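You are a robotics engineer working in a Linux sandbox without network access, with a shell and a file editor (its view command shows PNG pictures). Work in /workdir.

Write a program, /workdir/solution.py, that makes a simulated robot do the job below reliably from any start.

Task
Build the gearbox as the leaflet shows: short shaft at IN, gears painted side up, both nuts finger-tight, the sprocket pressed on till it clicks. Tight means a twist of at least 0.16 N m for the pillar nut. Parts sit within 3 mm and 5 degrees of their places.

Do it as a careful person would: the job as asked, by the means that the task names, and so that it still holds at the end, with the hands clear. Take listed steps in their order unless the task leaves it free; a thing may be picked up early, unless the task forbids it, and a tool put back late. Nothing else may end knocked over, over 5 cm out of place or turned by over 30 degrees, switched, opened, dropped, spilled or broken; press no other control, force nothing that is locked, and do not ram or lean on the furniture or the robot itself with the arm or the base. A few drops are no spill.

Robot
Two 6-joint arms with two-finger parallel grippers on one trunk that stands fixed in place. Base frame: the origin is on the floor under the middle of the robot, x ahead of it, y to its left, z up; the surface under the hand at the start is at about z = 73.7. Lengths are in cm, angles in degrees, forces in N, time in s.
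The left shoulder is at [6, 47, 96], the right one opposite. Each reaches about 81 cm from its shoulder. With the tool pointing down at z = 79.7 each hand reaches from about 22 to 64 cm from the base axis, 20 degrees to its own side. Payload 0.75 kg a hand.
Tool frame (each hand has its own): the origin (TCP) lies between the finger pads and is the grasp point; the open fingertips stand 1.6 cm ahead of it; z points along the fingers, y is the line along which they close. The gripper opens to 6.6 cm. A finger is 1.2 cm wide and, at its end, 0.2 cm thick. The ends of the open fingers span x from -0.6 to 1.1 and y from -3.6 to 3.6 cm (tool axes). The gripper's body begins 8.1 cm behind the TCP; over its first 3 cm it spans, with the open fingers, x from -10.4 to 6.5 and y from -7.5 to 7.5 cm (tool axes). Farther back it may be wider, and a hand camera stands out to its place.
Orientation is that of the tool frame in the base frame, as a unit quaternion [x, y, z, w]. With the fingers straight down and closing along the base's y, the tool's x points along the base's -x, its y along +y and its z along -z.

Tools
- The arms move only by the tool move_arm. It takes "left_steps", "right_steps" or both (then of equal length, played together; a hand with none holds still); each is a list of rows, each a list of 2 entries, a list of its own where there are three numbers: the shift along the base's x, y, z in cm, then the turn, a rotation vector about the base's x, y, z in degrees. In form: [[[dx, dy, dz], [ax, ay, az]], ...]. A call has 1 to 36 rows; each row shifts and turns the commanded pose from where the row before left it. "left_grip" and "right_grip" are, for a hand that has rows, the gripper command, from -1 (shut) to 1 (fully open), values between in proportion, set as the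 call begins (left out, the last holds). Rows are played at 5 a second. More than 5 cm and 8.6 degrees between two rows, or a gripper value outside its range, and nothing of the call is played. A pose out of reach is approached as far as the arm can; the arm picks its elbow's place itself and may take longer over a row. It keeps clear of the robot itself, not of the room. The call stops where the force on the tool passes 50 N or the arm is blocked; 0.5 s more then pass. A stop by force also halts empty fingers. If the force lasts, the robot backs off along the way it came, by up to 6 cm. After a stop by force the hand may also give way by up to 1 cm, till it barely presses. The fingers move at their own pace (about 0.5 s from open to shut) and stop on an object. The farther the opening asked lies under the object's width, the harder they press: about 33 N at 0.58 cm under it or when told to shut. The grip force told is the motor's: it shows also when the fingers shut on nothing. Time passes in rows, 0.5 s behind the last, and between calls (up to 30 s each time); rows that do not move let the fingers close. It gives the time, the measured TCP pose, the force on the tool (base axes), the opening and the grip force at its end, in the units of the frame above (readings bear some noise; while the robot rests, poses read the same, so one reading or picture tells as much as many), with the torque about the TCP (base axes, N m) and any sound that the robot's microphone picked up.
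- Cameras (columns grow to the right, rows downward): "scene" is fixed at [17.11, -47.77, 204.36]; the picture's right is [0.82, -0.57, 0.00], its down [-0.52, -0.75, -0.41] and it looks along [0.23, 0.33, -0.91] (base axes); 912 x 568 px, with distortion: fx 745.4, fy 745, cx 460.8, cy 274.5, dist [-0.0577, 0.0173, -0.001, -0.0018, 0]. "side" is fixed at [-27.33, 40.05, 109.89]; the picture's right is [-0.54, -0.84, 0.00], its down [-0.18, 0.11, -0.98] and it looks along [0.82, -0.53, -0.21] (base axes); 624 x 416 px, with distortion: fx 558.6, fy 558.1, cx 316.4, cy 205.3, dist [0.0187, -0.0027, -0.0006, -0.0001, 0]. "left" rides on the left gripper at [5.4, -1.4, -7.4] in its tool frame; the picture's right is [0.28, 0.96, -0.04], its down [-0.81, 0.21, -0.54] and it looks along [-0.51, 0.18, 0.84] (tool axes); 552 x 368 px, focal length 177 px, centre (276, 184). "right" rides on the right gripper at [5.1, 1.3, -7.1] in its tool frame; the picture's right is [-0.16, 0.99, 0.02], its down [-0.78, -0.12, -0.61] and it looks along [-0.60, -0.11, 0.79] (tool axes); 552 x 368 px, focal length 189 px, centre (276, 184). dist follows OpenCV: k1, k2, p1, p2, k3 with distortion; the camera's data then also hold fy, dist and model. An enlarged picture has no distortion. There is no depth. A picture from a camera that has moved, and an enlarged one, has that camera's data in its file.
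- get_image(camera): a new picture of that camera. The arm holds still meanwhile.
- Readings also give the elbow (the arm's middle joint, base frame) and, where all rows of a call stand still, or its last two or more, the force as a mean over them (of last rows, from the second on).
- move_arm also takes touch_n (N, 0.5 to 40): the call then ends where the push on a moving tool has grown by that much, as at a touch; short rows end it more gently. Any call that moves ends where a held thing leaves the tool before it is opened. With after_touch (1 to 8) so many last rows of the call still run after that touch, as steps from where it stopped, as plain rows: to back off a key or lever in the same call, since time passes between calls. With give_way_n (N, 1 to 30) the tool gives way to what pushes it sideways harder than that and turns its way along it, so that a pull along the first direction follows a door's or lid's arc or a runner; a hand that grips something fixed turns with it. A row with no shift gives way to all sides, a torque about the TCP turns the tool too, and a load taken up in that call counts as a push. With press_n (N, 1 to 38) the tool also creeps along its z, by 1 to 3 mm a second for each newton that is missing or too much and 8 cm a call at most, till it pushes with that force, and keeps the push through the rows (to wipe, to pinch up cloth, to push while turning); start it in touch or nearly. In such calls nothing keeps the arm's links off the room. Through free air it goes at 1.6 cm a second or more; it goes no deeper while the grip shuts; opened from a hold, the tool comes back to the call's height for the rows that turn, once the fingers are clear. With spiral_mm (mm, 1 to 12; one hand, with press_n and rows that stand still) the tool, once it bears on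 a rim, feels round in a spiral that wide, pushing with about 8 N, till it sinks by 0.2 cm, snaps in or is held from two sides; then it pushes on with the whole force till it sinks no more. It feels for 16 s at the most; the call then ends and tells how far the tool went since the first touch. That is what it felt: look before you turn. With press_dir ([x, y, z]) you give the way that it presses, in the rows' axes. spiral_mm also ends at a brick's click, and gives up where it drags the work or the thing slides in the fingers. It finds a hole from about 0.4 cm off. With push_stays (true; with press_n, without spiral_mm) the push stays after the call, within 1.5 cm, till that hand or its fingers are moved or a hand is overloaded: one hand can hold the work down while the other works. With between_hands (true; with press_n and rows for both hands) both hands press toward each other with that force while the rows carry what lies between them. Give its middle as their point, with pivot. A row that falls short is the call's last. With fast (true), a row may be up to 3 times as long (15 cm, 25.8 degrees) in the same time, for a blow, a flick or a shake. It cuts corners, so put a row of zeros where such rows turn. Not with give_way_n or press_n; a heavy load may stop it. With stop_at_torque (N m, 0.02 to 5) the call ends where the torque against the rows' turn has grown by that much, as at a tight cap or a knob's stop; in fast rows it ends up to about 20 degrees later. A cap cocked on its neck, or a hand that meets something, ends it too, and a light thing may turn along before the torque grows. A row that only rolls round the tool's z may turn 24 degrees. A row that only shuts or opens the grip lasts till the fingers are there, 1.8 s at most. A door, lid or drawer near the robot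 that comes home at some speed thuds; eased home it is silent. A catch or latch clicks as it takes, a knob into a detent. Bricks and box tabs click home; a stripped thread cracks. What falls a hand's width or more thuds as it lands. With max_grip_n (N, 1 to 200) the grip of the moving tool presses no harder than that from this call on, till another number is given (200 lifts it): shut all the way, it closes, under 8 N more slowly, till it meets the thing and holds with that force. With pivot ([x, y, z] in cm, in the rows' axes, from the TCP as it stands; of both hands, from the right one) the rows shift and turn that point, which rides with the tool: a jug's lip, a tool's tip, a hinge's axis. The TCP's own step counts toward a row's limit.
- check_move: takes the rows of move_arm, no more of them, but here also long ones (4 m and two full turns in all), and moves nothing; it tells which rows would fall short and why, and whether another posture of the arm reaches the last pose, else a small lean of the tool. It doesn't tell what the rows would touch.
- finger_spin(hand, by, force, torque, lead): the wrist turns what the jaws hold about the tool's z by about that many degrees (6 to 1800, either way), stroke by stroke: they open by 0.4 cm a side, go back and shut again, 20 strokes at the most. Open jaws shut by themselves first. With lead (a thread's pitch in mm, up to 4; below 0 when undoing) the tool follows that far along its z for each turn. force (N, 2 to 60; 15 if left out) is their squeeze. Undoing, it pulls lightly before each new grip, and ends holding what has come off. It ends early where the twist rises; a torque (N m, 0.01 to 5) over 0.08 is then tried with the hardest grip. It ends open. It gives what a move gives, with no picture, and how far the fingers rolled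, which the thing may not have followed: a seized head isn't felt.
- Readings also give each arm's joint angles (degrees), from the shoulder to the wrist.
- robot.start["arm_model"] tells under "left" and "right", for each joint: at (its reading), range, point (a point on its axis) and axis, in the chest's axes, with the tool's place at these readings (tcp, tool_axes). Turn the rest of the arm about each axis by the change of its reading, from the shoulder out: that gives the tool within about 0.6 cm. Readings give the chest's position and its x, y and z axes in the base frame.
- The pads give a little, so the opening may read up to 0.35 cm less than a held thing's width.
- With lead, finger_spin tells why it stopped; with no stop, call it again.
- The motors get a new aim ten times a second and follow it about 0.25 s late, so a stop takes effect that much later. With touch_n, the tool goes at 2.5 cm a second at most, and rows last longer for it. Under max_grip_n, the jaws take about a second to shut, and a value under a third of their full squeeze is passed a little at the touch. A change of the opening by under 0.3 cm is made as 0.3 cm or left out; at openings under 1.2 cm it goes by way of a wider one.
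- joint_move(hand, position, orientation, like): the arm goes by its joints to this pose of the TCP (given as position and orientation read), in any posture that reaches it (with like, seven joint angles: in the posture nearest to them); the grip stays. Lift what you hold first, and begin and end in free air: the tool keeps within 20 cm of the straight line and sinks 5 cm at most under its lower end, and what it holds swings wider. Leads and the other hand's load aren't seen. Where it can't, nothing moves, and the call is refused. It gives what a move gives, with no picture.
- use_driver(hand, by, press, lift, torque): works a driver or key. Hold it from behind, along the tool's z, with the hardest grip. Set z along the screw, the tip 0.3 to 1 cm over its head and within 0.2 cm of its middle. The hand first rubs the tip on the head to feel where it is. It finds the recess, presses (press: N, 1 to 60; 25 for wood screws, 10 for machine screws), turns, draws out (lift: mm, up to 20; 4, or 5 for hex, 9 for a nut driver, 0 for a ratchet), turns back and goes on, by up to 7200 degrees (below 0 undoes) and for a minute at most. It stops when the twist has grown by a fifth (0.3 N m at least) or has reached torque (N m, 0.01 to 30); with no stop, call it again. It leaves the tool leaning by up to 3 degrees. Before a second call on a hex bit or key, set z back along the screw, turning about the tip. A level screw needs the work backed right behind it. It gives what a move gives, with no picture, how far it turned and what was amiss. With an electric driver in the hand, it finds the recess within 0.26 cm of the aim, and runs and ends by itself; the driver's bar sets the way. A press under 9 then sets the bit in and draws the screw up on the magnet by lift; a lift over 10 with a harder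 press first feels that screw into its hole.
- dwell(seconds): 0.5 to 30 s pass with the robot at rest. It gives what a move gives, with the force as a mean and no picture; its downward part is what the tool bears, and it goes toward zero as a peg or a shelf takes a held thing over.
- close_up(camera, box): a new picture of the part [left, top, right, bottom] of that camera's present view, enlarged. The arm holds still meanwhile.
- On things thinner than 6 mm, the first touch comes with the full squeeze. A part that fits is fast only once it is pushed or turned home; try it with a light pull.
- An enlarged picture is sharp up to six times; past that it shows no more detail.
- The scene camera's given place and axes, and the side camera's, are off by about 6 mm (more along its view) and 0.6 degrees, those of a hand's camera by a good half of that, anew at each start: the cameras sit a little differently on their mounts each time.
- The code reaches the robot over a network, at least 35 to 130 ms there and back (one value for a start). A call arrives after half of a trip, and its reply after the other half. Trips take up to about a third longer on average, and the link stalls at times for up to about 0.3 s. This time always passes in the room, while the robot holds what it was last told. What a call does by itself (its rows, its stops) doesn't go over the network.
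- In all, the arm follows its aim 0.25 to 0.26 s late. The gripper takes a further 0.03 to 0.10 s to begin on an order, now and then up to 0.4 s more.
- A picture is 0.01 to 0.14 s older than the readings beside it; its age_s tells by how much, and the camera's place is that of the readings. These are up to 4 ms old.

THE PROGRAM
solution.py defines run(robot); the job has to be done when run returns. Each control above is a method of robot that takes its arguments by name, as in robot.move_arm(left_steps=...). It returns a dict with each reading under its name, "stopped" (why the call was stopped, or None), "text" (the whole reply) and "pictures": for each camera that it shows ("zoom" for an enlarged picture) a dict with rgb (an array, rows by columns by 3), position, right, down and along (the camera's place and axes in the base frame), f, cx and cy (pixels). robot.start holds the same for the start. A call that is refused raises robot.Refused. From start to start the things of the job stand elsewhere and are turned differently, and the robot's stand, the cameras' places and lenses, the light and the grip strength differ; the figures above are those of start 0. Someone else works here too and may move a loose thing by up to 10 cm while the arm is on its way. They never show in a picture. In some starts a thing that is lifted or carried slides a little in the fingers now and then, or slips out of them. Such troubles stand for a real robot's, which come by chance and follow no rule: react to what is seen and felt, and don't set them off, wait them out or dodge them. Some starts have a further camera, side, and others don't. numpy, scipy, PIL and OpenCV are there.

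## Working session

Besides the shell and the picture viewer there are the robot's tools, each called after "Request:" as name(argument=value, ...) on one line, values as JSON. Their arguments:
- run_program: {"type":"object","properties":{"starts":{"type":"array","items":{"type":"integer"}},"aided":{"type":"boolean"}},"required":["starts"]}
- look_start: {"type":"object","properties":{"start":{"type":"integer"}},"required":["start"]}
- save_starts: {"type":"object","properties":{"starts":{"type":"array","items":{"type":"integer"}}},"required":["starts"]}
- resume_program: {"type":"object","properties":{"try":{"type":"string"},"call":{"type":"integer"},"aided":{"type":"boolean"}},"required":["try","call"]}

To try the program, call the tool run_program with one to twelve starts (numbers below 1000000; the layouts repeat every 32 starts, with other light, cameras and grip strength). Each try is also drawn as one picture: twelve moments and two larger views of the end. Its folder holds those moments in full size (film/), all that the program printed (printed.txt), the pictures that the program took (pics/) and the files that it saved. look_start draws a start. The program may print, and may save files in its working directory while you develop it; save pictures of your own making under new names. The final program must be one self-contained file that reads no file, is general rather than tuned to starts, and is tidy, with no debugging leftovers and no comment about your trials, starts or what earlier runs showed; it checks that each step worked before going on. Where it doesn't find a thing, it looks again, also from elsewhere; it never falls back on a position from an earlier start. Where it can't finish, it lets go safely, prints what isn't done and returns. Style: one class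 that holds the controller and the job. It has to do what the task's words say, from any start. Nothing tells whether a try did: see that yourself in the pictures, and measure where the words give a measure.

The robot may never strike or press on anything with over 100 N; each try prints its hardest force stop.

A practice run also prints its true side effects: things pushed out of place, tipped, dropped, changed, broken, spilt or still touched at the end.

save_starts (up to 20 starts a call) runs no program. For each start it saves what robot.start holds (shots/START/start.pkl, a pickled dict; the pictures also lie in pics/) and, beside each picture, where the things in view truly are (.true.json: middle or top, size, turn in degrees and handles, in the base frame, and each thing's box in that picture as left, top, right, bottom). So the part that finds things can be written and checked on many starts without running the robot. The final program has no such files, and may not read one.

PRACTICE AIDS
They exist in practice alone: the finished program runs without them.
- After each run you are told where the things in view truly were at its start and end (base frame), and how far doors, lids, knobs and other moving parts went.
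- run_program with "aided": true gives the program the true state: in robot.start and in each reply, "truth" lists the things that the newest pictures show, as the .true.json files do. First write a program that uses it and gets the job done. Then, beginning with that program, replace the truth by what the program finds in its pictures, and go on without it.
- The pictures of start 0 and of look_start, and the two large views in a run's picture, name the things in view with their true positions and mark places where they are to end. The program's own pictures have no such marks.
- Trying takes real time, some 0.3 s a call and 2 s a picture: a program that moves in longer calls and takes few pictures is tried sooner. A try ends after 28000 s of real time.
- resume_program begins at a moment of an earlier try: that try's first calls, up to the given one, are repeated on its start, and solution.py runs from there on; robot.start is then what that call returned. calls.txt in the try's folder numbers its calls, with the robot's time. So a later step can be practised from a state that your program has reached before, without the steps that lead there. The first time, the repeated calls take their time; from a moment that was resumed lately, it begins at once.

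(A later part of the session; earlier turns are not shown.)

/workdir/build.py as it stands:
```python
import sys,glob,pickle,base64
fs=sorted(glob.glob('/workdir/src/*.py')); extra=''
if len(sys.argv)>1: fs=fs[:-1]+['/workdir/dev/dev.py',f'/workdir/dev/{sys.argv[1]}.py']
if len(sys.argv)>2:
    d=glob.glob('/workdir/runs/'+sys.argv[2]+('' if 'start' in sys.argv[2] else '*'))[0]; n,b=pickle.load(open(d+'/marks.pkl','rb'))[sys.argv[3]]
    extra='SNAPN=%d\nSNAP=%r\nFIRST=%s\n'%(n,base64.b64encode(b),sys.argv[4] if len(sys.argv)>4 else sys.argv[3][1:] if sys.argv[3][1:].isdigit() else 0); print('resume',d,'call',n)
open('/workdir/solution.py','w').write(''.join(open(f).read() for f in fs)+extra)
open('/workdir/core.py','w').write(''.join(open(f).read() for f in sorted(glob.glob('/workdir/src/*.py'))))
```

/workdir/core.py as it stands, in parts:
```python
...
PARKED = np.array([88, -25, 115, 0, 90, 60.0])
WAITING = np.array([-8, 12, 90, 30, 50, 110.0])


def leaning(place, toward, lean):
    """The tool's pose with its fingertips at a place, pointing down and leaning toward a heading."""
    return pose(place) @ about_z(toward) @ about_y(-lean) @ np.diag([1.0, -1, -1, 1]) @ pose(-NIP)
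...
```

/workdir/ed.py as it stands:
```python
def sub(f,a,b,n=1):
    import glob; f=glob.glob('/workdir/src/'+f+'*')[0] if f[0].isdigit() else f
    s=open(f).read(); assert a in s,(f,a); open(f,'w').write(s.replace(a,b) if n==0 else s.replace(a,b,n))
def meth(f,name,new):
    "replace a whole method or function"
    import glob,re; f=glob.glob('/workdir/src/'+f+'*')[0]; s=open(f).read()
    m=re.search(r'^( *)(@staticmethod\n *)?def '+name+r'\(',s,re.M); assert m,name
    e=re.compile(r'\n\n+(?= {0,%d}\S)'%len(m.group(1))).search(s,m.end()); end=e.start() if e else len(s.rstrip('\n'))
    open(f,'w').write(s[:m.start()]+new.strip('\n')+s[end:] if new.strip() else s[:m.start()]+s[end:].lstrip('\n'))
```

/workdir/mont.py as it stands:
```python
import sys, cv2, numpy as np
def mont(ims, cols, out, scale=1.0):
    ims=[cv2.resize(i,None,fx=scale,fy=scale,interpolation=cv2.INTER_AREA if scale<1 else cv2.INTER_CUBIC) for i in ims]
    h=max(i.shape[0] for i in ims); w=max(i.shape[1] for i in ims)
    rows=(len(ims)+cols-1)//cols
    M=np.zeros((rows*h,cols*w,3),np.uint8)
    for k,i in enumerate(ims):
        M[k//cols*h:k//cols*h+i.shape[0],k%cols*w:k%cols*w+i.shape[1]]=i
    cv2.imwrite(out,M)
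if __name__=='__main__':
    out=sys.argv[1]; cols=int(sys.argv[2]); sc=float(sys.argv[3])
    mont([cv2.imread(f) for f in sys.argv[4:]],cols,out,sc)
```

```bash
cd /workdir && cat src/45_sight* src/47_survey*
```

```text
    # ------------------------------------------------------------------ hand cameras

    def solids(self, skip=None, stages=("loose", "fitted")):
        """The housing and the parts at rest, in the base frame."""
        groups = [set_up(HOUSING_SOLIDS, self.housing, self.scale)]
        groups += [set_up(part.solids, part.frame, self.scale) for part in self.parts
                   if part is not skip and part.stage in stages and part.frame is not None]
        return np.vstack(groups)

    def model_of(self, edges, own=(), frame=None, others=()):
        """The edge model of a thing at true size, less what it or the other solids hide."""
        def model(eye):
            rows = in_sight(edges(eye / self.scale), eye / self.scale, own) * ([self.scale] * 3 + [1] * 6)
            return in_sight(rows, eye, set_up(others, inverse(frame), 1)) if len(others) else rows
        return model

    def camera(self, arm):
        return self.tool(arm) @ arm.mount

    def snap(self, arm, place=None, radius=3.0):
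        """A picture of the hand camera, enlarged around a place if one is given."""
        if place is None:
            arm.lens = view_of(self.call("get_image", camera=arm.hand)["pictures"][arm.hand])
            return arm.lens
        point = carry(inverse(self.camera(arm)), place)
        size = np.array(arm.lens.masked.shape[::-1])
        half = size * np.clip(arm.lens.focal[1] * radius * length(point) / point[2] ** 2 / size[1], 1 / 12, 1 / 2)
        middle = np.clip(project(arm.lens, point), half, size - half)
        box = [int(edge) for edge in np.r_[middle - half, middle + half]]
        return view_of(self.call("close_up", camera=arm.hand, box=box)["pictures"]["zoom"])

    def views_of(self, arm, place, radius):
        """A wide and an enlarged picture, without what the fingers hide."""
        views = [self.snap(arm), self.snap(arm, place, radius)]
        frame, opening = inverse(arm.mount), self.opening(arm)
        for sign in (1, -1):
            for points in ([finger_corners(opening, sign, back) for back in (0, 6)], finger_root(opening, sign)):
                views = [masking(view, carry(frame, points), length(carry(frame, NIP)) - 1.1) for view in views]
        return views

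    def measure_mount(self, arm):
        """Finds where the camera truly sits on the hand, from the outline of the open fingers."""
        self.snap(arm)
        view = self.snap(arm, carry(self.tool(arm), UP), 3.6)
        rows, prior = finger_edges(self.opening(arm)), inverse(arm.mount)
        shifts = [np.zeros(3), *(0.4 * np.eye(3)), *(-0.4 * np.eye(3))]
        fit = max((fit_edges([view], lambda eye: rows, pose(shift) @ prior, [0.3] * 6, (30, 20, 12, 8, 5, 3, 2), prior)
                   for shift in shifts), key=lambda fit: fit.support)
        self.note("mount", arm.hand, fit.support, (fit.frame @ arm.mount)[:3, 3])
        if fit.support > 0.75:
            arm.mount = inverse(fit.frame)
        return fit.support > 0.75

    def sight_housing(self, arm, views, rough=False):
        """Matches the housing in the pictures and refines the housing's pose, its scale and the arm's errors."""
        model = self.model_of(housing_edges, (), self.housing, self.solids(stages=("fitted",)))
        guess = inverse(self.camera(arm)) @ self.housing
        if rough:
            guess = self.search(views[:1], model, guess, 2.7, 3.5, 12.5, 0.2, np.arange(-9, 10, 1.5))[0].frame
        fit = fit_edges(views[:1], model, guess, [1, 1, 1, 4, 4, 4], (8, 6, 4, 3) if rough else (4, 3))
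        fit = fit_edges(views, model, fit.frame, [1, 1, 1, 4, 4, 4], (3, 2))
        self.note("housing", arm.hand, "%.2f" % fit.support, fit.count, (inverse(guess) @ fit.frame)[:3, 3], turn_of(inverse(guess) @ fit.frame))
        return fit.support > 0.6 and fit.count > 70 and self.learn(arm, fit)

    def learn(self, arm, fit):
        """One step of a Kalman filter over the housing's pose, the kit's scale and the joints' errors."""
        motors = self.motors(arm)
        loads = self.loads(arm, motors)
        own = slice(5, 17) if arm.side > 0 else slice(17, 29)

        def mismatch(change, wobble=np.zeros(6)):
            errors = arm.errors + change[own]
            tool = self.forward(arm, motors + errors[:6] + errors[6:] * loads) @ pose(wobble[:3], turn(wobble[3:]))
            expected = inverse(tool @ arm.mount) @ pose(change[:3]) @ self.housing @ about_z(change[3])
            expected[:3, 3] /= 1 + change[4] / self.scale
            gap = inverse(fit.frame) @ expected
            return np.r_[gap[:3, 3], turn_of(gap)]

        change = np.zeros(len(self.doubt))
        for _ in range(2):
            gap = mismatch(change)
            slopes = np.array([mismatch(change + nudge) - gap for nudge in 1e-4 * np.eye(len(change))]).T / 1e-4
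            shake = np.array([mismatch(change, wobble) - gap for wobble in np.diag([0.025] * 3 + [0.1] * 3)]).T
            expected = slopes @ self.doubt @ slopes.T + shake @ shake.T + 4 * fit.spread
            gain = self.doubt @ slopes.T @ np.linalg.inv(expected)
            gap -= slopes @ change
            change = -gain @ gap
        self.note("learn", "%.1f" % (gap @ np.linalg.solve(expected, gap)), self.housing[:3, 3], "%.4f" % self.scale)
        if gap @ np.linalg.solve(expected, gap) > 150:
            return False
        self.doubt = self.doubt - gain @ expected @ gain.T
        self.doubt[own, own] += np.diag([0.0001] * 3 + [0.0004] * 3 + [0] * 6)
        self.housing = pose(change[:3]) @ self.housing @ about_z(change[3])
        self.scale += change[4]
        arm.errors = arm.errors + change[own]
        return True

    @staticmethod
    def search(views, model, frame, level, reach, size, step, yaws=(0,)):
        """Slides a model over the plane that it stands on."""
        return matches(plan_of(views, frame @ pose(UP * level), reach + size, step), model, level, reach, yaws)

    def colour_of(self, views, part, frame):
        """The colour of a part's upper face, if it stands at a pose in the camera's frame."""
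        points = carry(frame, circle(*part.face)[:, :3] * self.scale)
        colours = np.vstack([sample(view.image, project(view, points))[visible(view, points)] for view in views])
        return np.median(colours, 0) if len(colours) else np.zeros(3)

    def judge(self, views, part, found):
        """Marks down the matches of a part that have another colour."""
        for match in found:
            match.score *= 1 if paint_of(self.colour_of(views, part, match.frame)) == part.paint else 0.45
        return sorted(found, key=lambda match: -match.score)

    def calibrate(self, arm):
        """Looks at the housing from several postures to learn the arm's errors."""
        outward = heading(self.housing[:3, 3] - arm.shoulder)
        mounted, sightings = False, 0
        for toward, lean, x, y, z in ((-35, 30, -6, 6, 16), (-75, 35, -9, 3, 20), (-25, 25, 2, 8, 15),
                                      (-30, 40, -5, -6, 15), (30, 30, -2, 0, 15), (70, 35, -8, 8, 18),
                                      (-50, 30, -4, 10, 17), (-20, 35, -8, 0, 17), (-60, 25, 0, 4, 16)):
            place = carry(self.housing, [x, arm.side * y, 0])
            tool = self.hover(arm, leaning(place, outward + arm.side * toward, lean), z)
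            if sightings >= 6 or self.awkwardness(arm, tool) == np.inf:
                continue
            self.reach_for(arm, tool, grip=6.6)
            mounted = mounted or self.measure_mount(arm)
            if mounted:
                sightings += self.sight_housing(arm, self.views_of(arm, carry(self.housing, UP * 3), 10), rough=True)
        if sightings < 3:
            raise Setback(f"the {arm.hand} hand's camera does not find the housing")

    def look(self, arm, place, radius):
        """Takes pictures of a place, and refreshes the held part's pose and the calibration with them."""
        views = free = self.views_of(arm, place, radius)
        if arm.held:
            self.check_hold(arm, views)
            free = [masking(view, carry(inverse(arm.mount) @ arm.hold, self.outline(arm.held))) for view in views]
        self.sight_housing(arm, free)
        return views

    def spot(self, arm, part, reach):
        """Finds a standing part within some reach of where it is thought to be."""
        level, size = part.height * self.scale, self.size_of(part)
        views = self.look(arm, carry(part.frame, UP * level), size + reach + 0.3)
        model = self.model_of(part.edges, part.solids, part.frame, np.vstack([self.solids(part), *self.fixtures]))
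        yaws = np.arange(-6, 7, 2) if part.shape == "plate" else np.arange(0, part.period or 1, 4)
        found = self.search(views, model, inverse(self.camera(arm)) @ part.frame, level, reach, size + 1, 0.05, yaws)
        best = self.judge(views, part, found)[0]
        fit = fit_edges(views[1:], model, best.frame, [1, 1, 0.3, 0.001, 0.001, 5], (5, 4, 3, 2))
        self.note("spot", part.name, "%.2f %.2f" % (best.score, fit.support), fit.count, (self.camera(arm) @ fit.frame)[:3, 3], (self.camera(arm) @ fit.frame - part.frame)[:3, 3])
        if best.score < 0.4 or fit.support < 0.5:
            raise Setback(f"the {part.name} is not where it was")
        part.frame = self.camera(arm) @ fit.frame

    def check_hold(self, arm, views):
        """Measures how the held part sits; it counts as tilted in the fingers only where that fits clearly better."""
        part, local = arm.held, pose(-NIP) @ arm.hold
        edges = self.model_of(part.edges, part.solids)
        prior = inverse(arm.mount) @ pose(NIP)

        def refit(freedom, start=np.eye(4)):
            return fit_edges(views, lambda eye: moved(edges(carry(inverse(local), eye)), local), prior @ start, freedom,
                             (14, 10, 7, 4, 3, 2), prior)

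        fit = firm = refit([0.2, 0.1, 0.2, 0.3, 0.3, 1.5] if part.shape != "plate" else [0.3, 0.1, 0.3, 2, 2, 2])
        starts = [np.eye(4)]
        if firm.support < 0.7:
            starts += [pose(shift) for shift in np.array([[1, 0, 0], [-1, 0, 0], [0, 0, 1], [0, 0, -1]]) * 0.5]
            starts += [about_y(angle) for angle in (-20, -8, 8, 20)]
        loose = max((refit([0.6, 0.15, 0.6, 3, 12, 4], start) for start in starts), key=lambda fit: fit.support)
        if loose.support > firm.support + 0.08:
            fit = loose
        arm.hold = arm.mount @ fit.frame @ local
        self.note("hold", "%.2f %.2f" % (firm.support, loose.support), fit.count, (inverse(prior) @ fit.frame)[:3, 3], turn_of(inverse(prior) @ fit.frame), turn_of(inverse(prior) @ loose.frame), self.truly(part, self.tool(arm) @ arm.hold))
        if fit.support < 0.4 or self.opening(arm) < part.width * self.scale - 0.55:
            raise Setback(f"the {part.name} has slipped")

    def height_over_seat(self, arm, part):
        """How far over its seat a part stands, as the hand camera sees it; None if it isn't there."""
        seat, entry = self.seat_of(part), self.entry_height(part)
        views = self.look(arm, carry(seat, UP * part.height * self.scale), self.size_of(part) + 1.2)
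        fits = []
        for height in np.arange(0, entry + 0.3, 0.5):
            model = self.model_of(part.edges, part.solids, raised(seat, height), self.solids(part))
            frame = inverse(self.camera(arm)) @ raised(seat, height)
            yaws = np.arange(0, part.period if part.shape == "sprocket" else 1, 4)
            level, size = part.height * self.scale, self.size_of(part)
            guess = self.search(views, model, frame, level, 0.3, size + 1, 0.05, yaws)[0].frame
            fits.append(fit_edges(views[1:], model, guess, [0.1, 0.1, 0.4, 0.3, 0.3, 2], (6, 4, 3, 2)))
            if fits[-1].support > 0.85:
                break
        fit = max(fits, key=lambda fit: fit.support)
        offset = (inverse(seat) @ self.camera(arm) @ fit.frame)[:3, 3]
        self.note("seen", part.name, "%.2f" % fit.support, fit.count, offset, self.truly(part, self.camera(arm) @ fit.frame))
        return offset[2] if fit.support > 0.5 and length(offset[:2]) < 0.35 else None

    def note(self, *things):
        pass

    def truly(self, *things):
        pass

    # ------------------------------------------------------------------ survey of the table

    def scan(self, frame):
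        """Parks the arms and takes enlarged scene pictures of the table around a frame."""
        for arm in sorted(self.arms, key=lambda arm: arm is not self.busy):
            self.travel(arm, PARKED)
        self.busy = None
        whole = view_of(self.robot.start["pictures"]["scene"])
        size = np.array(whole.masked.shape[::-1])
        pixels = project(whole, carry(inverse(whole.frame) @ frame, np.mgrid[-27:24, -48:42, :1].reshape(3, -1).T))
        corners = [size * index * 2 // 9 for index in np.ndindex(4, 4)]
        boxes = [np.r_[corner, corner + size // 3].tolist() for corner in corners
                 if (np.abs(pixels - corner - size / 6) < size / 7).all(1).any()]
        return [view_of(self.call("close_up", camera="scene", box=box)["pictures"]["zoom"]) for box in boxes]

    def find_housing(self, views):
        model = self.model_of(housing_edges, HOUSING_SOLIDS)
        table = inverse(views[0].frame) @ BENCH
        best = max((self.search(views, model, table @ pose((0, y, 0)), 2.7, 14, 12.5, 0.25, range(-27, 28, 3))[0]
                    for y in (-20, 0, 20)), key=lambda match: match.score)
        self.note("scene housing", "%.2f" % best.score, (views[0].frame @ best.frame)[:3, 3])
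        self.housing = views[0].frame @ best.frame
        return best.score > 0.35

    def align_scene(self, views):
        """Ties the scene camera to the housing, once the housing's pose and scale are measured."""
        model = self.model_of(housing_edges, HOUSING_SOLIDS)
        guess = self.search(views, model, inverse(views[0].frame) @ self.housing, 2.7, 5, 12.5, 0.15, (-1, 0, 1))[0]
        fit = fit_edges(views, model, guess.frame, [1, 1, 0.1, 0.05, 0.05, 2], (5, 4, 3))
        self.note("scene", guess.score, fit.support)
        self.scene = fit.frame

    def find_holder(self, views, frame):
        """Finds the holder, and tells its shafts apart by their heights and by the short one being the darker."""
        model = self.model_of(holder_edges, HOLDER_SOLIDS)
        best = max((self.search(views, model, frame @ pose((0, y, 0)), 2.5, 14, 6, 0.12, range(-4, 5, 2))[0]
                    for y in (-24, 24)), key=lambda match: match.score)
        fit = fit_edges(views, model, best.frame, [1, 1, 0.2, 0.001, 0.001, 3], (4, 3, 2))
        sockets = [fit.frame @ pose(np.multiply(socket, self.scale)) for socket in SOCKETS]

        def likeness(order):
            shapes = [self.search(views, self.model_of(shaft.edges, shaft.solids), socket, shaft.height * self.scale,
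                                  0.25, 5, 0.06)[0].score for shaft, socket in zip(self.parts, order)]
            dark, light = (self.colour_of(views, shaft, socket).sum() for shaft, socket in zip(self.parts, order))
            self.note("holder", best.score, fit.support, shapes, dark, light)
            return sum(shapes) + 0.5 * (light - dark) / (light + dark + 1)

        if best.score > 0.45 and fit.support > 0.55:
            self.fixtures.append(set_up(HOLDER_SOLIDS, self.housing @ inverse(frame) @ fit.frame, self.scale))
            for shaft, socket in zip(self.parts, max(sockets, sockets[::-1], key=likeness)):
                shaft.frame = self.housing @ inverse(frame) @ socket
        else:
            self.note("no holder", best.score, fit.support)

    def find_leaflet(self, views):
        """The leaflet's foot is the long line behind the housing at which the picture turns brightest."""
        feet = []
        for yaw in range(-30, 31, 2):
            plan = plan_of(views, self.scene @ about_z(yaw) @ pose((16, 0, 0)), (10, 42), 0.3)
            white = plan.image.min(-1)
            rise = np.clip(white[3:] - white[:-3], -60, 60) * (plan.seen[3:] & plan.seen[:-3])
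            rise = ndimage.uniform_filter1d(rise, 136, axis=1, mode="constant")
            feet.append((rise.max(), plan.frame @ pose(plan.grid[1:-2].reshape(-1, 3)[rise.argmax()])))
        foot = inverse(self.scene) @ max(feet, key=lambda foot: foot[0])[1]
        self.note("leaflet", max(foot[0] for foot in feet), foot[:2, 3], heading(foot[:3, 0]))
        self.fixtures.append(set_up(LEAFLET_SOLIDS, self.housing @ foot, 1))

    def find_clutter(self, views):
        """Marks the places where the picture has corners that no known thing accounts for."""
        plan = plan_of(views, self.scene @ pose((-3, -12, 0)), (19, 38), 0.2)
        tensor = ndimage.gaussian_filter(np.einsum("aijc,bijc->ijab", plan.slopes, plan.slopes), (2, 2, 0, 0))
        busy = ndimage.maximum_filter(np.linalg.eigvalsh(tensor)[..., 0] > 30, 3)[::5, ::5]
        camera = self.housing @ inverse(self.scene)
        known = np.vstack([self.solids(), *self.fixtures]) + solid(0, 0, 1.3, -1, 0.8)
        places = in_sight(carry(camera @ plan.frame, plan.grid[::5, ::5][busy]), camera[:3, 3], known)
        self.clutter = np.array([solid(x, y, 0.4, z, z + 3) for x, y, z in places]).reshape(-1, 8)

    def find_parts(self, views, frame, wanted):
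        """Looks for the wanted parts lying flat on the table; `frame` is the housing's pose in the camera's frame."""
        kinds = {part.name: part for part in wanted if part.shape != "shaft"}
        sightings = []
        for x, y in np.mgrid[-19:14:16, -40:25:16].reshape(2, -1).T:
            fine, coarse = (plan_of(views, frame @ pose((x, y, 1.2)), half, step) for half, step in ((11, 0.08), (17, 0.2)))
            for kind in kinds.values() if fine.seen.any() else ():
                found = matches(coarse if kind.shape == "plate" else fine, self.model_of(kind.edges, kind.solids),
                                1.2, 8, np.arange(0, kind.period or 1, 4))
                sightings += [(match.score, kind.name, self.housing @ inverse(frame) @ match.frame)
                              for match in self.judge(views, kind, [match for match in found if match.score > 0.4])]
        for part in wanted:
            part.frame = part.frame if part.shape == "shaft" else None
        for score, name, place in sorted(sightings, key=lambda sighting: -sighting[0]):
            part = next((part for part in wanted if part.name == name and part.frame is None), None)
            room = outside(np.vstack([self.solids()[1:], *self.fixtures]), place[:3, 3])[0].min()
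            if part and room > 0.6 and score > (0.6 if part.shape in ("gear", "bearing") else 0.46):
                part.frame = place
                self.note("found", name, "%.2f" % score, self.truly(part, place))

    def survey(self, views):
        """Finds all loose parts in the scene pictures, and those that don't show there with the hand cameras."""
        loose = [part for part in self.parts if part.stage == "loose"]
        self.find_parts(views, self.scene, loose)
        self.find_clutter(views)
        for x, y in ((-1, 18), (-14, 14), (-14, -10), (-10, -26), (4, -22), (4, -4)):
            missing = [part for part in loose if part.frame is None]
            if not missing:
                return
            place = carry(self.housing, (x, y, 0))
            arm = min(self.arms, key=lambda arm: length(place - arm.shoulder))
            tools = [self.hover(arm, leaning(place, toward, 35), 17) for toward in range(-90, 91, 10)]
            self.reach_for(arm, min(tools, key=lambda tool: self.awkwardness(arm, tool)), grip=6.6)
            views = self.look(arm, place + 4 * self.tool(arm)[:3, 0] * [1, 1, 0], 12)
            if self.parts[0].frame is None and self.parts[1].frame is None:
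                self.find_holder(views, inverse(self.camera(arm)) @ self.housing)
            self.find_parts(views, inverse(self.camera(arm)) @ self.housing, missing)
```

```bash
cd /workdir && cat src/50_plan* src/60_hand*
```

```text
    # ------------------------------------------------------------------ planning

    def obstacles(self, skip=None):
        return np.vstack([self.solids(skip), set_up([RIB_SOLID], self.housing, self.scale), *self.fixtures])

    def clearance(self, balls, tool, obstacles):
        """The least gap between balls that ride with the tool and the obstacles or the table."""
        points = carry(tool, balls[:, :3])
        beside, above = outside(obstacles[outside(obstacles, tool[:3, 3])[0] < 22], points[:, None])
        gaps = np.hypot(np.maximum(beside, 0), np.maximum(above, 0)) + np.minimum(np.maximum(beside, above), 0)
        floor = np.where(balls[:, 3] > 0.1, points[:, 2] - self.housing[2, 3], 9)
        return (np.minimum(gaps.min(1, initial=9), floor) - balls[:, 3]).min()

    def awkwardness(self, arm, tool):
        """A cost that grows as a pose nears the joints' limits, the stretched elbow or the stretched wrist."""
        angles = self.solve(arm, tool)
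        if angles is None:
            return np.inf
        motors = angles - arm.errors[:6]
        least = np.maximum(arm.limits[:, 0], [-180, -180, 22, -150, 10, -180])
        room = np.r_[motors - least, arm.limits[:, 1] - motors]
        return np.inf if room.min() < 4 else np.sum((8 / room) ** 2) + 0.6 * (angles[5] < 0)

    def rate(self, arm, tools, balls, obstacles):
        """The cost of passing through some poses.  Clutter, whose height is a guess, only adds to it."""
        cost = max(self.awkwardness(arm, tool) for tool in (tools[0], tools[-1]))
        gap = min(self.clearance(balls, tool, obstacles) for tool in tools) if cost < np.inf else -1
        if gap < 0:
            return np.inf
        for extra, weight in ((0, 8), (4, 2)):
            cost += weight * np.clip(0.5 - self.clearance(balls, tools[0], self.clutter + solid(0, 0, 0, 0, extra)), 0, 2)
        return cost + 0.25 / (gap + 0.12)

    @staticmethod
    def hover(arm, tool, height):
        """The tool raised by a height, and drawn toward the shoulder as far as the reach demands."""
        tool = raised(tool, height)
        wrist = tool[:3, 3] - arm.wrist * tool[:3, 2] - arm.shoulder
        excess = max(0, length(wrist[:2]) - np.sqrt((arm.upper + arm.fore - 0.5) ** 2 - wrist[2] ** 2))
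        return pose(-excess * wrist * [1, 1, 0] / length(wrist[:2])) @ tool

    def aloft(self, arm, tool):
        """The tool raised until it clears the gearbox, and so does what it holds."""
        lowest = carry(tool @ arm.hold, self.outline(arm.held))[:, 2].min() if arm.held else carry(tool, NIP)[2]
        return self.hover(arm, tool, max(0, self.housing[2, 3] + 13.5 - lowest))

    def travel(self, arm, target, grip=None):
        """Swings the arm to joint angles, by way of raised poses where the direct way is not clear."""
        if arm.adrift:
            self.anchor(arm)
        balls = gripper_balls(max(self.opening(arm), grip or 0), arm.mount[:3, 3])
        if arm.held:
            balls = np.vstack([balls, np.insert(carry(arm.hold, self.outline(arm.held)), 3, 0.5, 1)])
        obstacles = np.vstack([self.obstacles(), self.clutter + solid(0, 0, 0, 0, 5)])
        ends, routes = [self.angles(arm), target], []
        for lift, tuck in ((0, 0), (4, 0), (8, 0), (8, 10), (14, 10), (14, 25), (25, 35)):
            stops = [ends[0]] + [end + [0, -lift - 0.5 * tuck, tuck, 0, 0, 0] for end in ends if lift] + [target]
            path = [angles for start, end in zip(stops, stops[1:]) for angles in self.sweep(start, end)]
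            gaps = [self.clearance(balls, self.forward(arm, angles), obstacles) for angles in ends[:1] + path]
            routes.append((min(gaps), path))
            if min(gaps) >= min(2.0, 0.8 * gaps[0], 0.8 * gaps[-1]):
                break
        gap, path = max(routes, key=lambda route: route[0])
        self.note("travel", arm.hand, len(routes), "%.1f" % gap, len(path))
        self.play(arm, path, grip)

    def reach_for(self, arm, tool, grip=None):
        """Brings a hand to a pose in free air, after the other one has made way."""
        if self.busy is not None and self.busy is not arm:
            self.travel(self.busy, WAITING)
        self.busy = arm
        self.travel(arm, self.straight(arm, tool, tool)[0], grip)

    def outline(self, part):
        """Points on the rims of a part's solids."""
        rims = [oblong(half_x, half_y, z, trim=-0.3, counts=(3, 12)) if half_x else circle(radius, z, count=12)
                for _, _, radius, low, high, half_x, half_y, _ in part.solids for z in (low, high)]
        return np.vstack(rims)[:, :3] * self.scale

    def size_of(self, part):
        return length(self.outline(part)[:, :2]).max()

    def seat_of(self, part):
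        return self.housing @ pose(part.seat * self.scale)

    def entry_height(self, part):
        """How far over its seat a part first meets what it goes on or into."""
        top = DECK if part.shape == "shaft" else {IN: 9.45, OUT: 11.05}.get(part.seat[1], STUD_TOP)
        return (top - part.seat[2]) * self.scale

    def best_grasp(self, arm, part, frame, lean, rise, slack):
        """The cheapest pose for holding a part that stands at a frame, with room to rise straight up."""
        width = part.width * self.scale
        balls = np.vstack([gripper_balls(opening, arm.mount[:3, 3]) for opening in (width, min(6.6, width + slack))])
        obstacles = self.obstacles(part)
        headings = heading(frame[:3, 1]) + np.arange(0, 360, 180 if part.shape == "plate" else 5)
        tools = [leaning(carry(frame, UP * part.nip * self.scale), toward, lean) for toward in headings]
        costs = [self.rate(arm, [raised(tool, height) for height in np.linspace(0, rise, 3)], balls, obstacles)
                 for tool in tools]
        return min(costs) + ((lean - 28) / 12) ** 2 / 2, tools[np.argmin(costs)]

    def choose(self, part, start, end, rise):
        """The hand and lean that best suit both a part's place and the place that it is to go to."""
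        options = [Record(cost=np.inf)]
        for lean in (30, 24, 35, 17, 40, 10, 46, 53, 60):
            for arm in self.arms if min(option.cost for option in options) > ((lean - 28) / 12) ** 2 + 0.8 else ():
                taking, grasp = self.best_grasp(arm, part, start, lean, 3.0, 1.2)
                if taking < np.inf:
                    placing = self.best_grasp(arm, part, end, lean, rise, 0.6)[0]
                    options.append(Record(cost=taking + 1.5 * placing, arm=arm, lean=lean, grasp=grasp))
        return min(options, key=lambda option: option.cost)

    def plan_for(self, part, start):
        return self.choose(part, start, self.seat_of(part), self.entry_height(part) + 1.3)

    def free_spots(self, part):
        """Places on the table in front of the housing with room for a part; the most central first."""
        obstacles = np.vstack([self.obstacles(part), self.clutter])
        spots = [self.housing @ pose((x, y, 0)) for x in np.arange(-19, -8, 2.5) for y in range(-21, 22, 3)]
        spots = [spot for spot in spots if outside(obstacles, carry(spot, self.outline(part))[:, None])[0].min() > 2.2]
        return sorted(spots, key=lambda spot: max(length(spot[:3, 3] - arm.shoulder) for arm in self.arms))

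    def plan_strokes(self, nut):
        """The hand, lean and range of headings that allow the longest strokes on a nut."""
        seat, obstacles, options = self.seat_of(nut), self.obstacles(nut), []
        for arm in self.arms:
            balls = gripper_balls(3.4, arm.mount[:3, 3])
            headings = heading(seat[:3, 3] - arm.shoulder) + np.arange(5, 360, 5)
            for lean in (0, -12, -19, -26, -32, -38, -44):
                tools = [leaning(carry(seat, UP * 0.6), toward, lean) for toward in headings]
                runs, count = ndimage.label([self.rate(arm, [tool, raised(tool, 2)], balls, obstacles) < 4 for tool in tools])
                for run in (headings[runs == k + 1] for k in range(count)):
                    span = min(300, (run[-1] - run[0] - 24) // 60 * 60)
                    options.append(Record(arm=arm, lean=lean, span=span, first=run.mean() + span / 2 + 12))
        best = max(options, key=lambda option: option.span + option.lean, default=Record(span=0))
        if best.span < 60:
            raise Setback("the nut is out of reach for turning")
        return best

    # ------------------------------------------------------------------ handling

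    def grasp_for(self, part, plan):
        toward = heading(plan.grasp[:3, 0])
        if part.shape == "plate":
            toward += wrap(heading(part.frame[:3, 1]) - toward, 180)
        return leaning(carry(part.frame, UP * part.nip * self.scale), toward, plan.lean)

    def pinch(self, arm, part, grasp):
        """Comes down on a part from just above it and shuts the fingers."""
        self.settle_at(arm, raised(grasp, 2.3), 0.2, 0.5)
        self.slide_to(arm, grasp, 0.5, free=False)
        if self.miss(arm, grasp)[2] > 0.65:
            raise Setback(f"the fingers don't get down beside the {part.name}")
        self.settle_at(arm, grasp, 0.15, 0.1)
        self.note("at grasp", self.miss(arm, grasp), arm.bias)
        self.set_grip(arm, 0)
        self.note("gripped", self.opening(arm), "%.2f" % (part.width * self.scale))
        if abs(self.opening(arm) - part.width * self.scale + 0.15) > 0.35:
            raise Setback(f"the fingers missed the {part.name}")
        arm.held, part.stage = part, "held"
        arm.hold = inverse(self.tool(arm)) @ part.frame
        arm.hold[1, 3] -= carry(arm.hold, UP * part.nip * self.scale)[1]

    def take(self, part, plan):
        arm = plan.arm
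        self.reach_for(arm, self.aloft(arm, plan.grasp), grip=6.6)
        self.spot(arm, part, 2.0)
        plan.grasp = min(self.best_grasp(arm, part, part.frame, plan.lean, 3.0, 1.2), (99, plan.grasp),
                         key=lambda option: option[0])[1]
        self.slide_to(arm, raised(self.grasp_for(part, plan), 2.6), 1.5, grip=part.width * self.scale + 1.2)
        self.spot(arm, part, 0.6)
        self.pinch(arm, part, self.grasp_for(part, plan))
        self.slide_to(arm, raised(self.grasp_for(part, plan), 3), 0.5, free=False)
        self.look_at_held(arm)
        self.slide_to(arm, self.aloft(arm, self.tool(arm)), 1.5)

    def look_at_held(self, arm):
        self.look(arm, carry(self.tool(arm) @ arm.hold, UP * arm.held.height), self.size_of(arm.held) + 1.5)

    @staticmethod
    def tool_for(arm, frame, toward):
        """The tool's pose that stands the held part at a frame, turned about its axis to suit a heading."""
        spin = wrap(toward - heading((frame @ inverse(arm.hold))[:3, 0]))
        return frame @ about_z(180 * round(spin / 180) if arm.held.shape == "plate" else spin) @ inverse(arm.hold)

    def shortfall(self, arm, tool):
        """How much higher the held part is than it would be at a pose of the tool."""
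        return self.miss(arm, tool, arm.hold[:3, 3])[2]

    def thread_on(self, arm, lean):
        """Lines the held part up over its seat and starts it; gives the tool's pose with the part seated."""
        part = arm.held
        entry = self.entry_height(part)
        depth = min(1.0, entry - 0.4)
        toward = heading(self.best_grasp(arm, part, self.seat_of(part), lean, entry + 1.3, 0.6)[1][:3, 0])
        seated = self.tool_for(arm, self.seat_of(part), toward)
        self.reach_for(arm, self.aloft(arm, seated))
        self.slide_to(arm, raised(seated, entry + 1.2))
        self.look_at_held(arm)
        for nudge in ((0, 0), (0, 0), (0.22, 0), (-0.22, 0), (0, 0.22), (0, -0.22)):
            self.slide_to(arm, raised(self.tool_for(arm, self.seat_of(part), toward), entry + 0.45), 0.3)
            self.look_at_held(arm)
            seated = pose(turn([0, 0, toward]) @ (*nudge, 0)) @ self.tool_for(arm, self.seat_of(part), toward)
            self.settle_at(arm, raised(seated, entry + 0.3), 0.1, 0.25, arm.hold[:3, 3], 4)
            self.note("lined", self.miss(arm, raised(seated, entry), arm.hold[:3, 3]), turn_of(self.tool(arm) @ inverse(seated)))
            self.slide_to(arm, raised(seated, entry - depth), 0.25, free=False)
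            if self.shortfall(arm, raised(seated, entry)) > -0.4:
                self.note("stuck", self.miss(arm, raised(seated, entry), arm.hold[:3, 3]))
                self.bear(arm, seated, 3, 0.15)
            self.note("entered", self.miss(arm, raised(seated, entry), arm.hold[:3, 3]), self.truly(part, self.tool(arm) @ arm.hold))
            if self.shortfall(arm, raised(seated, entry)) < -0.33:
                return seated
            self.slide_to(arm, raised(seated, entry + 1.0), 0.5, free=False)
        raise Setback(f"the {part.name} won't start")

    def bear(self, arm, seated, push, wiggle=0.0):
        """Changes the downward push on the held part, sinking a little and circling if asked to."""
        tool = raised(seated, max(self.shortfall(arm, seated), 0))
        shares = np.linspace(0, 1, 10 if wiggle else 4)
        shifts = [turn([0, 0, 450 * share])[:, 0] * wiggle * (share < 1) - UP * 0.3 * share * (push > 0) for share in shares]
        self.play(arm, [self.straight(arm, pose(shift) @ tool, pose(shift) @ tool)[0] for shift in shifts], free=False, push=push)

    def press_home(self, arm, seated):
        """Lowers the held part to its seat, pushing only as hard as it takes."""
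        part = arm.held
        if part.shape in ("shaft", "gear", "plate"):
            self.slide_to(arm, seated, 0.5, free=False)
        for push in {"bearing": range(4, 27, 3), "sprocket": range(6, 31, 3), "nut": (2, 4)}.get(part.shape, (2, 4, 6)):
            home = self.shortfall(arm, seated) < (0.85 if part.shape == "nut" else 0.12)
            if (self.clicked if part.shape == "sprocket" else home) or length(self.state[arm.hand + "_contact_force"]) > 43:
                break
            self.bear(arm, seated, push, 0.15 if part.shape in ("shaft", "gear", "plate", "nut") else 0)
            self.note("push", push, self.miss(arm, seated, arm.hold[:3, 3]), self.state[arm.hand + "_contact_force"], self.opening(arm), self.truly(part, self.tool(arm) @ arm.hold))
        if arm.push:
            self.bear(arm, seated, 0)
        self.note("down", self.miss(arm, seated, arm.hold[:3, 3]))

    def let_go(self, arm, frame, stage):
        part = arm.held
        self.set_grip(arm, part.width * self.scale + 0.6)
        arm.held, part.frame, part.stage = None, frame, stage
        self.withdraw(arm)

    def withdraw(self, arm):
        """Draws the hand straight up until it is clear of the gearbox."""
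        tool = self.tool(arm)
        rise = self.aloft(arm, tool)[2, 3] - tool[2, 3]
        stops = [self.hover(arm, tool, height) for height in rise * np.linspace(0, 1, int(rise) + 3)[1:] ** 1.5]
        self.play(arm, [self.solve(arm, stop) for stop in stops], free=False)

    def set_down(self, arm, spot, lean):
        """Stands the held part on the table."""
        tool = self.tool_for(arm, spot, heading(self.best_grasp(arm, arm.held, spot, lean, 3.0, 0.6)[1][:3, 0]))
        self.reach_for(arm, self.aloft(arm, tool))
        self.slide_to(arm, raised(tool, 1.5), 1.5)
        self.slide_to(arm, raised(tool, -0.2), 0.3, free=False)
        self.let_go(arm, spot, "loose")

    def hand_over(self, part):
        """Moves a part to a place on the table from which a hand can take it to its seat."""
        for spot in self.free_spots(part)[:24:2]:
            plan = self.choose(part, part.frame, spot, 3.0)
            if plan.cost < np.inf and self.plan_for(part, spot).cost < AWKWARD:
                self.note("relay", plan.arm.hand, plan.lean, spot[:3, 3])
                self.take(part, plan)
                self.set_down(plan.arm, spot, plan.lean)
                return

    def tighten(self, nut):
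        """Runs a nut down stroke by stroke.  It is tight once its corners force the shut fingers apart, which takes
        a twist of more than the grip force times the width of a flat."""
        plan = self.plan_strokes(nut)
        arm, gap, flats = plan.arm, (inverse(self.seat_of(nut)) @ nut.frame)[2, 3], np.inf
        self.note("strokes", arm.hand, plan.lean, plan.span, gap)

        def stance(angle, height):
            return leaning(carry(self.seat_of(nut), UP * (0.65 + max(height, 0))), plan.first - angle, plan.lean)

        def swing(start, end, height, **options):
            angles = np.linspace(start, end, int(abs(end - start) / 7.5) + 2)[1:]
            return self.play(arm, [self.solve(arm, stance(angle, height - LEAD * max(angle - start, 0))) for angle in angles], **options)

        self.reach_for(arm, self.aloft(arm, stance(0, gap)), grip=3.4)
        self.look(arm, nut.frame[:3, 3], 6)
        self.slide_to(arm, stance(0, gap + 1.3))
        for _ in range(int(2900 / plan.span) + 1):
            self.slide_to(arm, stance(0, gap), 0.4)
            self.settle_at(arm, stance(0, gap), 0.2, 0.15, tries=3)
            self.set_grip(arm, 0)
            self.note("stroke", "%.2f" % gap, self.miss(arm, stance(0, gap)), self.opening(arm), self.truly(nut, self.seat_of(nut)))
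            if not 0.95 < self.opening(arm) < 1.6:
                raise Setback("the fingers missed the nut")
            angle, trials = 0.0, 0
            while angle < plan.span - 1 or trials and angle < plan.span + 17:
                flats, end = min(flats, self.opening(arm)), angle + 8 if trials else plan.span
                stopped = swing(angle, end, gap, free=False, **({} if trials else {"stop_at_torque": 0.13}))
                if stopped:
                    end = np.clip(wrap(plan.first - heading(self.tool(arm)[:3, 0]) - 150) + 150, angle, end)
                angle, gap, spread = end, gap - LEAD * (end - angle), self.opening(arm) - flats
                self.note("swung", "%.0f" % angle, stopped, self.miss(arm, stance(angle, gap)), self.opening(arm), self.state[arm.hand + "_wrist_torque"][2], self.state[arm.hand + "_grip_force"], self.truly(nut, self.seat_of(nut)))
                if spread > 0.075:
                    twist = self.state[arm.hand + "_grip_force"] * 0.0075 * self.scale
                    self.set_grip(arm, 3.4)
                    self.withdraw(arm)
                    return twist
                trials = 3 if stopped or spread > 0.02 and not trials else max(trials - 1, 0)
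            self.set_grip(arm, 3.4)
            plan.first -= angle - plan.span
            swing(plan.span, 0, gap + 0.3)
        raise Setback("the nut doesn't get tight")
```

```bash
cd /workdir && cat src/70_job* src/99_tail* dev/dev.py dev/full.py dl.py
```

```text
    # ------------------------------------------------------------------ the job

    def inspect(self, part):
        """Looks at a part's seat from above; gives how far over it the part stands, or None."""
        seat = self.seat_of(part)
        arm = self.busy
        if arm is None or length((self.camera(arm) - seat)[:2, 3]) > 5:
            arm = min(self.arms, key=lambda arm: length(seat[:3, 3] - arm.shoulder))
            tools = [self.aloft(arm, leaning(seat[:3, 3], toward, 30)) for toward in range(-90, 91, 10)]
            self.reach_for(arm, min(tools, key=lambda tool: self.awkwardness(arm, tool)), grip=6.6)
        else:
            self.set_grip(arm, 6.6)
        height = self.height_over_seat(arm, part)
        if height is not None:
            part.frame, part.stage = raised(self.seat_of(part), max(height, 0)), "fitted"
        return height

    def bring(self, part):
        """Takes a loose part, or its twin if that is handier, and puts it on its seat."""
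        twins = [twin for twin in self.parts if twin.name == part.name and twin.stage == "loose" and twin.frame is not None]
        if not twins:
            raise Setback(f"the {part.name} is nowhere to be seen")
        plans = []
        for twin in twins:
            part.frame, twin.frame = twin.frame, part.frame
            plans.append(self.plan_for(part, part.frame))
            part.frame, twin.frame = twin.frame, part.frame
        plan, twin = min(zip(plans, twins), key=lambda option: option[0].cost)
        part.frame, twin.frame = twin.frame, part.frame
        if plan.cost > AWKWARD and part.shape != "shaft":
            self.hand_over(part)
            plan = self.plan_for(part, part.frame)
        if plan.cost == np.inf:
            raise Setback(f"the {part.name} is out of reach")
        self.note("=====", part.name, plan.arm.hand, plan.lean, "%.1f" % plan.cost)
        self.take(part, plan)
        self.clicked = False
        self.press_home(plan.arm, self.thread_on(plan.arm, plan.lean))
        self.let_go(plan.arm, self.seat_of(part), "fitted")

    def reseat(self, part):
        """Grips a part that stands too high on its seat and presses it down."""
        plan = self.choose(part, part.frame, part.frame, 3.0)
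        if plan.cost == np.inf:
            raise Setback(f"the {part.name} is stuck out of reach")
        arm = plan.arm
        self.reach_for(arm, self.aloft(arm, plan.grasp), grip=part.width * self.scale + 1.2)
        self.pinch(arm, part, plan.grasp)
        self.press_home(arm, raised(self.tool_for(arm, self.seat_of(part), heading(plan.grasp[:3, 0])), -0.1))
        self.let_go(arm, self.seat_of(part), "fitted")

    def secure(self, part):
        """Checks that a part is on its seat and makes it fast; tells whether it is done."""
        height = self.inspect(part)
        if height is None:
            part.frame, part.stage = None, "loose"
            raise Setback(f"the {part.name} is not on its seat")
        if part.shape == "nut":
            twist, height = self.tighten(part), self.inspect(part)
            return twist >= TIGHT and height is not None and height < 0.3
        if height < 0.25 and (self.clicked or part.shape != "sprocket"):
            return True
        self.reseat(part)
        return False

    def make_safe(self):
        """Puts down what the working hand holds and draws the hand clear."""
        arm = self.busy
        if arm is None:
            return
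        if arm.held and self.opening(arm) < 0.5:
            arm.held.frame, arm.held.stage, arm.held = None, "loose", None
        if not arm.held and self.state[arm.hand + "_grip_force"] > 3:
            self.set_grip(arm, self.opening(arm) + 0.8)
        self.withdraw(arm)
        if arm.held:
            self.set_down(arm, arm.held.frame, np.degrees(np.arccos(-arm.hold[2, 2])))

    def install(self, part):
        trouble = None
        for _ in range(7):
            try:
                if trouble:
                    self.make_safe()
                    if part.stage == "loose":
                        self.survey(self.scan(self.housing))
                    trouble = None
                if part.stage == "loose" and (part.frame is not None or self.inspect(part) is None):
                    self.bring(part)
                if self.secure(part):
                    return
            except (Setback, self.robot.Refused) as setback:
                trouble = setback
                self.note("SETBACK", setback)
        raise Setback(trouble or f"the {part.name} won't go home")

    def prepare(self):
        """Finds the housing, calibrates both arms on it, and finds the parts."""
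        views = self.scan(BENCH)
        if not self.find_housing(views):
            arm = self.arms[0]
            self.reach_for(arm, leaning(carry(BENCH, (-10, 8, 28)), -70, 30), grip=6.6)
            if not self.find_housing([self.snap(arm)]):
                raise Setback("the housing is nowhere to be seen")
        for arm in self.arms[::-1]:
            self.calibrate(arm)
        self.align_scene(views)
        self.find_leaflet(views)
        self.survey(views)

    def build(self):
        todo = list(self.parts)
        try:
            self.prepare()
            while todo:
                self.install(todo[0])
                todo.pop(0)
        except (Setback, self.robot.Refused) as setback:
            print(f"Stopped, as {setback}. Not done: {', '.join(part.name for part in todo)}.")
        try:
            self.make_safe()
            if self.busy:
                self.travel(self.busy, WAITING)
        except (Setback, self.robot.Refused) as setback:
            print(f"The hand could not be drawn clear, as {setback}.")

def run(robot):
    GearboxBuilder(robot).build()

import pickle, time, traceback
np.set_printoptions(precision=2, suppress=True, linewidth=200)
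KEEP=('housing','scale','doubt','fixtures','scene','clutter','clicked')
NM={'bearing':'ball bearing','plate':'bearing plate','nut':'pillar nut','sprocket':'chain sprocket'}
class Dev(GearboxBuilder):
    def __init__(s, robot):
        s.log=[]; s.marks={}; s.n=0; s.npic=0; s.tag=''; s.out=open('out.txt','w'); s.things=robot.start.get('truth',[]); s.t0=time.time()
        if 'SNAP' in globals():
            s.n=SNAPN
            for c in('left','right','scene'):
                s.n+=1; robot.start['pictures'][c]=robot.get_image(camera=c)['pictures'][c]; s.log.append(dict(pic=s.npic,name='get_image',wall=0,args={})); s.npic+=1
        super().__init__(robot)
    def say(s,*a): print(s.n,'p%d'%s.npic,*['%.2f'%v if isinstance(v,(float,np.floating)) else v for v in a if v is not None],file=s.out); s.out.flush()
    note=say
    def call(s,name,**k):
        c=time.process_time(); t=time.time(); s.n+=1; r=super().call(name,**k)
        if r.get('truth'): s.things=r['truth']
        e=dict(n=s.n,cpu=c,wall=time.time()-t,name=name,args=k,tag=s.tag,truth=r.get('truth'),state={a:b for a,b in s.state.items() if a not in('pictures','truth','arm_model')})
        if r.get('pictures'): e['pic']=s.npic; s.npic+=1; e['snap']=s.snapshot() if name=='get_image' else None
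        extra=[l for l in r['text'].split('\n') if not l.startswith(('left','right','chest','time_s','taken','stop')) and 'times; it has' not in l]
        if extra or r['stopped']: s.say('REPLY',r['stopped'],extra)
        s.log.append(e); return r
    def snapshot(s):
        return pickle.dumps(dict(arms=[{k:v for k,v in vars(a).items() if k not in('held','lens')}|{'held':[i for i,p in enumerate(s.parts) if p is a.held]} for a in s.arms],parts=[(p.frame,p.stage) for p in s.parts],rest={k:getattr(s,k) for k in KEEP},busy=[i for i,a in enumerate(s.arms) if a is s.busy]))
    def mark(s,name): s.marks[name]=(s.n,s.snapshot()); s.say('MARK',name,'t=%d'%s.state['time_s'])
    def restore(s):
        import base64; d=pickle.loads(base64.b64decode(SNAP)); vars(s).update(d['rest']); s.busy=s.arms[d['busy'][0]] if d['busy'] else None
        for a,b in zip(s.arms,d['arms']): vars(a).update(b); a.held=s.parts[a.held[0]] if a.held else None
        for p,b in zip(s.parts,d['parts']): p.frame,p.stage=b[:2]
    def thing(s,name,near=None):
        c=[t for t in s.things if t['name']==name]
        if not c: return None
        return c[0] if near is None else min(c,key=lambda t:length(np.array(t['centre'][:len(near)])-near))
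    def truly(s,part,F):
        P=carry(F,UP*part.height*s.scale/2); t=s.thing(NM.get(part.name,part.name),P)
        return t and 'TRUE %s y%d t%d'%(np.round(t['centre']-P,1),t['yaw'],t['tilt'])
    def install(s,part):
        s.mark('p%d'%[p is part for p in s.parts].index(True)); super().install(part)
    def make_safe(s):
        s.mark('safe%d'%s.n); super().make_safe()
    def tighten(s,nut):
        s.mark('t%d'%[p is nut for p in s.parts].index(True)); r=super().tighten(nut); s.say('TWIST',r); return r
    def save(s):
        st={a:b for a,b in s.robot.start.items() if a!='pictures'}; s.mark('end')
        pickle.dump(s.marks,open('marks.pkl','wb')); pickle.dump((st,s.log),open('log.pkl','wb')); s.say('wall',time.time()-s.t0,'cpu',time.process_time(),{n:round(sum(e['wall'] for e in s.log if e['name']==n)) for n in {e['name'] for e in s.log}})
def run(robot):
    x=Dev(robot)
    try:
        if 'SNAP' in globals():
            x.restore(); x.prepare=lambda:None; first=FIRST; inst=x.install
            x.install=lambda p: inst(p) if [q is p for q in x.parts].index(True)>=first else None
        x.build(); x.call('get_image',camera='scene')
    except Exception: traceback.print_exc()
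    x.save()
# offline helpers
import json,glob,pickle,numpy as np,cv2,os
from scipy.spatial.transform import Rotation as Rot
np.set_printoptions(precision=2,suppress=True,linewidth=200)
def start(s): return pickle.load(open(f'/workdir/shots/{s}/start.pkl','rb'))
def truth(s):
    T={}
    for c in ['scene','left','right','side']:
        try: j=json.load(open(f'/workdir/shots/{s}/pics/000_{c}.true.json'))
        except: continue
        for t in j['things']: T[(t['name'],tuple(t['centre']))]=t
    return list(T.values())
def loadpic(f):
    p=json.load(open(f[:-4]+'.json')); p['rgb']=cv2.imread(f)[:,:,::-1].copy()
    for k in('position','right','down','along'): p[k]=np.array(p[k])
    return p
def proj(p,P):
    d=np.asarray(P,float)-p['position']; z=d@p['along']; x=d@p['right']/z; y=d@p['down']/z
    if 'dist' in p:
        k1,k2,p1,p2,k3=p['dist']; r=x*x+y*y; k=1+k1*r+k2*r*r+k3*r**3
        x,y=x*k+2*p1*x*y+p2*(r+2*x*x),y*k+p1*(r+2*y*y)+2*p2*x*y
    return np.stack([p['cx']+p['f']*x,p['cy']+p.get('fy',p['f'])*y],-1)
def ortho(p,x0,x1,y0,y1,z,res):
    xs=np.arange(x1,x0,-res); ys=np.arange(y1,y0,-res)
    X,Y=np.meshgrid(xs,ys,indexing='ij'); uv=proj(p,np.stack([X,Y,0*X+z],-1)).astype(np.float32)-0.5
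    return cv2.remap(p['rgb'],uv[...,0],uv[...,1],cv2.INTER_LINEAR)
def plot(series,out,W=1400,H=130,names=None):
    M=np.full((H*len(series),W,3),255,np.uint8)
    for k,S in enumerate(series):
        S=np.atleast_2d(np.array(S,float)); lo,hi=np.nanmin(S),np.nanmax(S)
        for s,c in zip(S,[(200,0,0),(0,0,200),(0,150,0),(0,0,0)]):
            P=np.stack([np.linspace(60,W-5,len(s)),H*k+H-8-(s-lo)/(hi-lo+1e-9)*(H-16)],1).astype(np.int32)
            cv2.polylines(M,[P],False,c,1,cv2.LINE_AA)
            for p in P: cv2.circle(M,tuple(map(int,p)),2,c,-1)
        cv2.putText(M,'%.2f'%hi,(2,H*k+14),0,.4,(0,0,0)); cv2.putText(M,'%.2f'%lo,(2,H*k+H-5),0,.4,(0,0,0)); M[H*k]=150
        if names: cv2.putText(M,names[k],(2,H*k+H//2),0,.45,(0,0,0))
    cv2.imwrite(out,M)
class Run:
    def __init__(s,d):
        s.d=d if os.path.exists(d) else glob.glob('/workdir/runs/'+d+'*')[0]
        s.start,s.log=pickle.load(open(s.d+'/log.pkl','rb'))
        s.files=sorted([f for f in glob.glob(s.d+'/pics/*.png') if not os.path.basename(f).startswith('000')],key=lambda f:int(os.path.basename(f).split('_')[0]))
        s.pe=[e for e in s.log if 'pic' in e]; s.files=s.files[-len(s.pe):]
    def pic(s,i): return loadpic(s.files[i])
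from mont import mont
def overlay(view,rows,frame,k=1,img=None,col=(0,0,255)):
    import core
    if img is None: img=cv2.resize(np.clip(view.image[:,:,::-1],0,255).astype(np.uint8),None,fx=k,fy=k,interpolation=cv2.INTER_CUBIC)
    px,n,_=core.draw_model(view,rows,frame)
    for p in px: cv2.circle(img,tuple(int(v) for v in np.round(((p+.5)*k-.5)*16)),14,col,-1,cv2.LINE_AA,4)
    return img
def world(run,mark):
    import core
    r=Run(run); d=pickle.loads(pickle.load(open(r.d+'/marks.pkl','rb'))[mark][1])
    class R: pass
    f=lambda c:loadpic(sorted(glob.glob(r.d+f'/pics/*_{c}.png'))[0]); R.start=dict(r.start,pictures={c:f(c) for c in('left','right','scene')}); g=core.GearboxBuilder(R)
    vars(g).update(d['rest'])
    for a,b in zip(g.arms,d['arms']): vars(a).update(b); a.held=g.parts[a.held[0]] if a.held else None
    for p,b in zip(g.parts,d['parts']): p.frame,p.stage=b[:2]
    def replay(i):
        g.k=i
        def call(name,**k):
            e=r.pe[g.k]; p=r.pic(g.k); g.k+=1; g.state=e['state']; return dict(pictures={c:p for c in('left','right','zoom','scene')})
        g.call=call; g.state=r.pe[i]['state']
    g.replay=replay; g.note=print
    return r,g
```

```bash
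cd /workdir && python3 - <<'E'
from ed import *
sub('40','WAITING = np.array([-8, 12, 90, 30, 50, 110.0])\n','WAITING = np.array([-8, 12, 90, 30, 50, 110.0])\nAWKWARD = 5.0\nLEAD = 0.125 / 360\nTIGHT = 0.16\n')
E
python3 build.py full && python3 -c "
import ast;ast.parse(open('solution.py').read())" && python3 -m pyflakes core.py 2>&1 | head
```

```text
python3.13: No module named pyflakes
```

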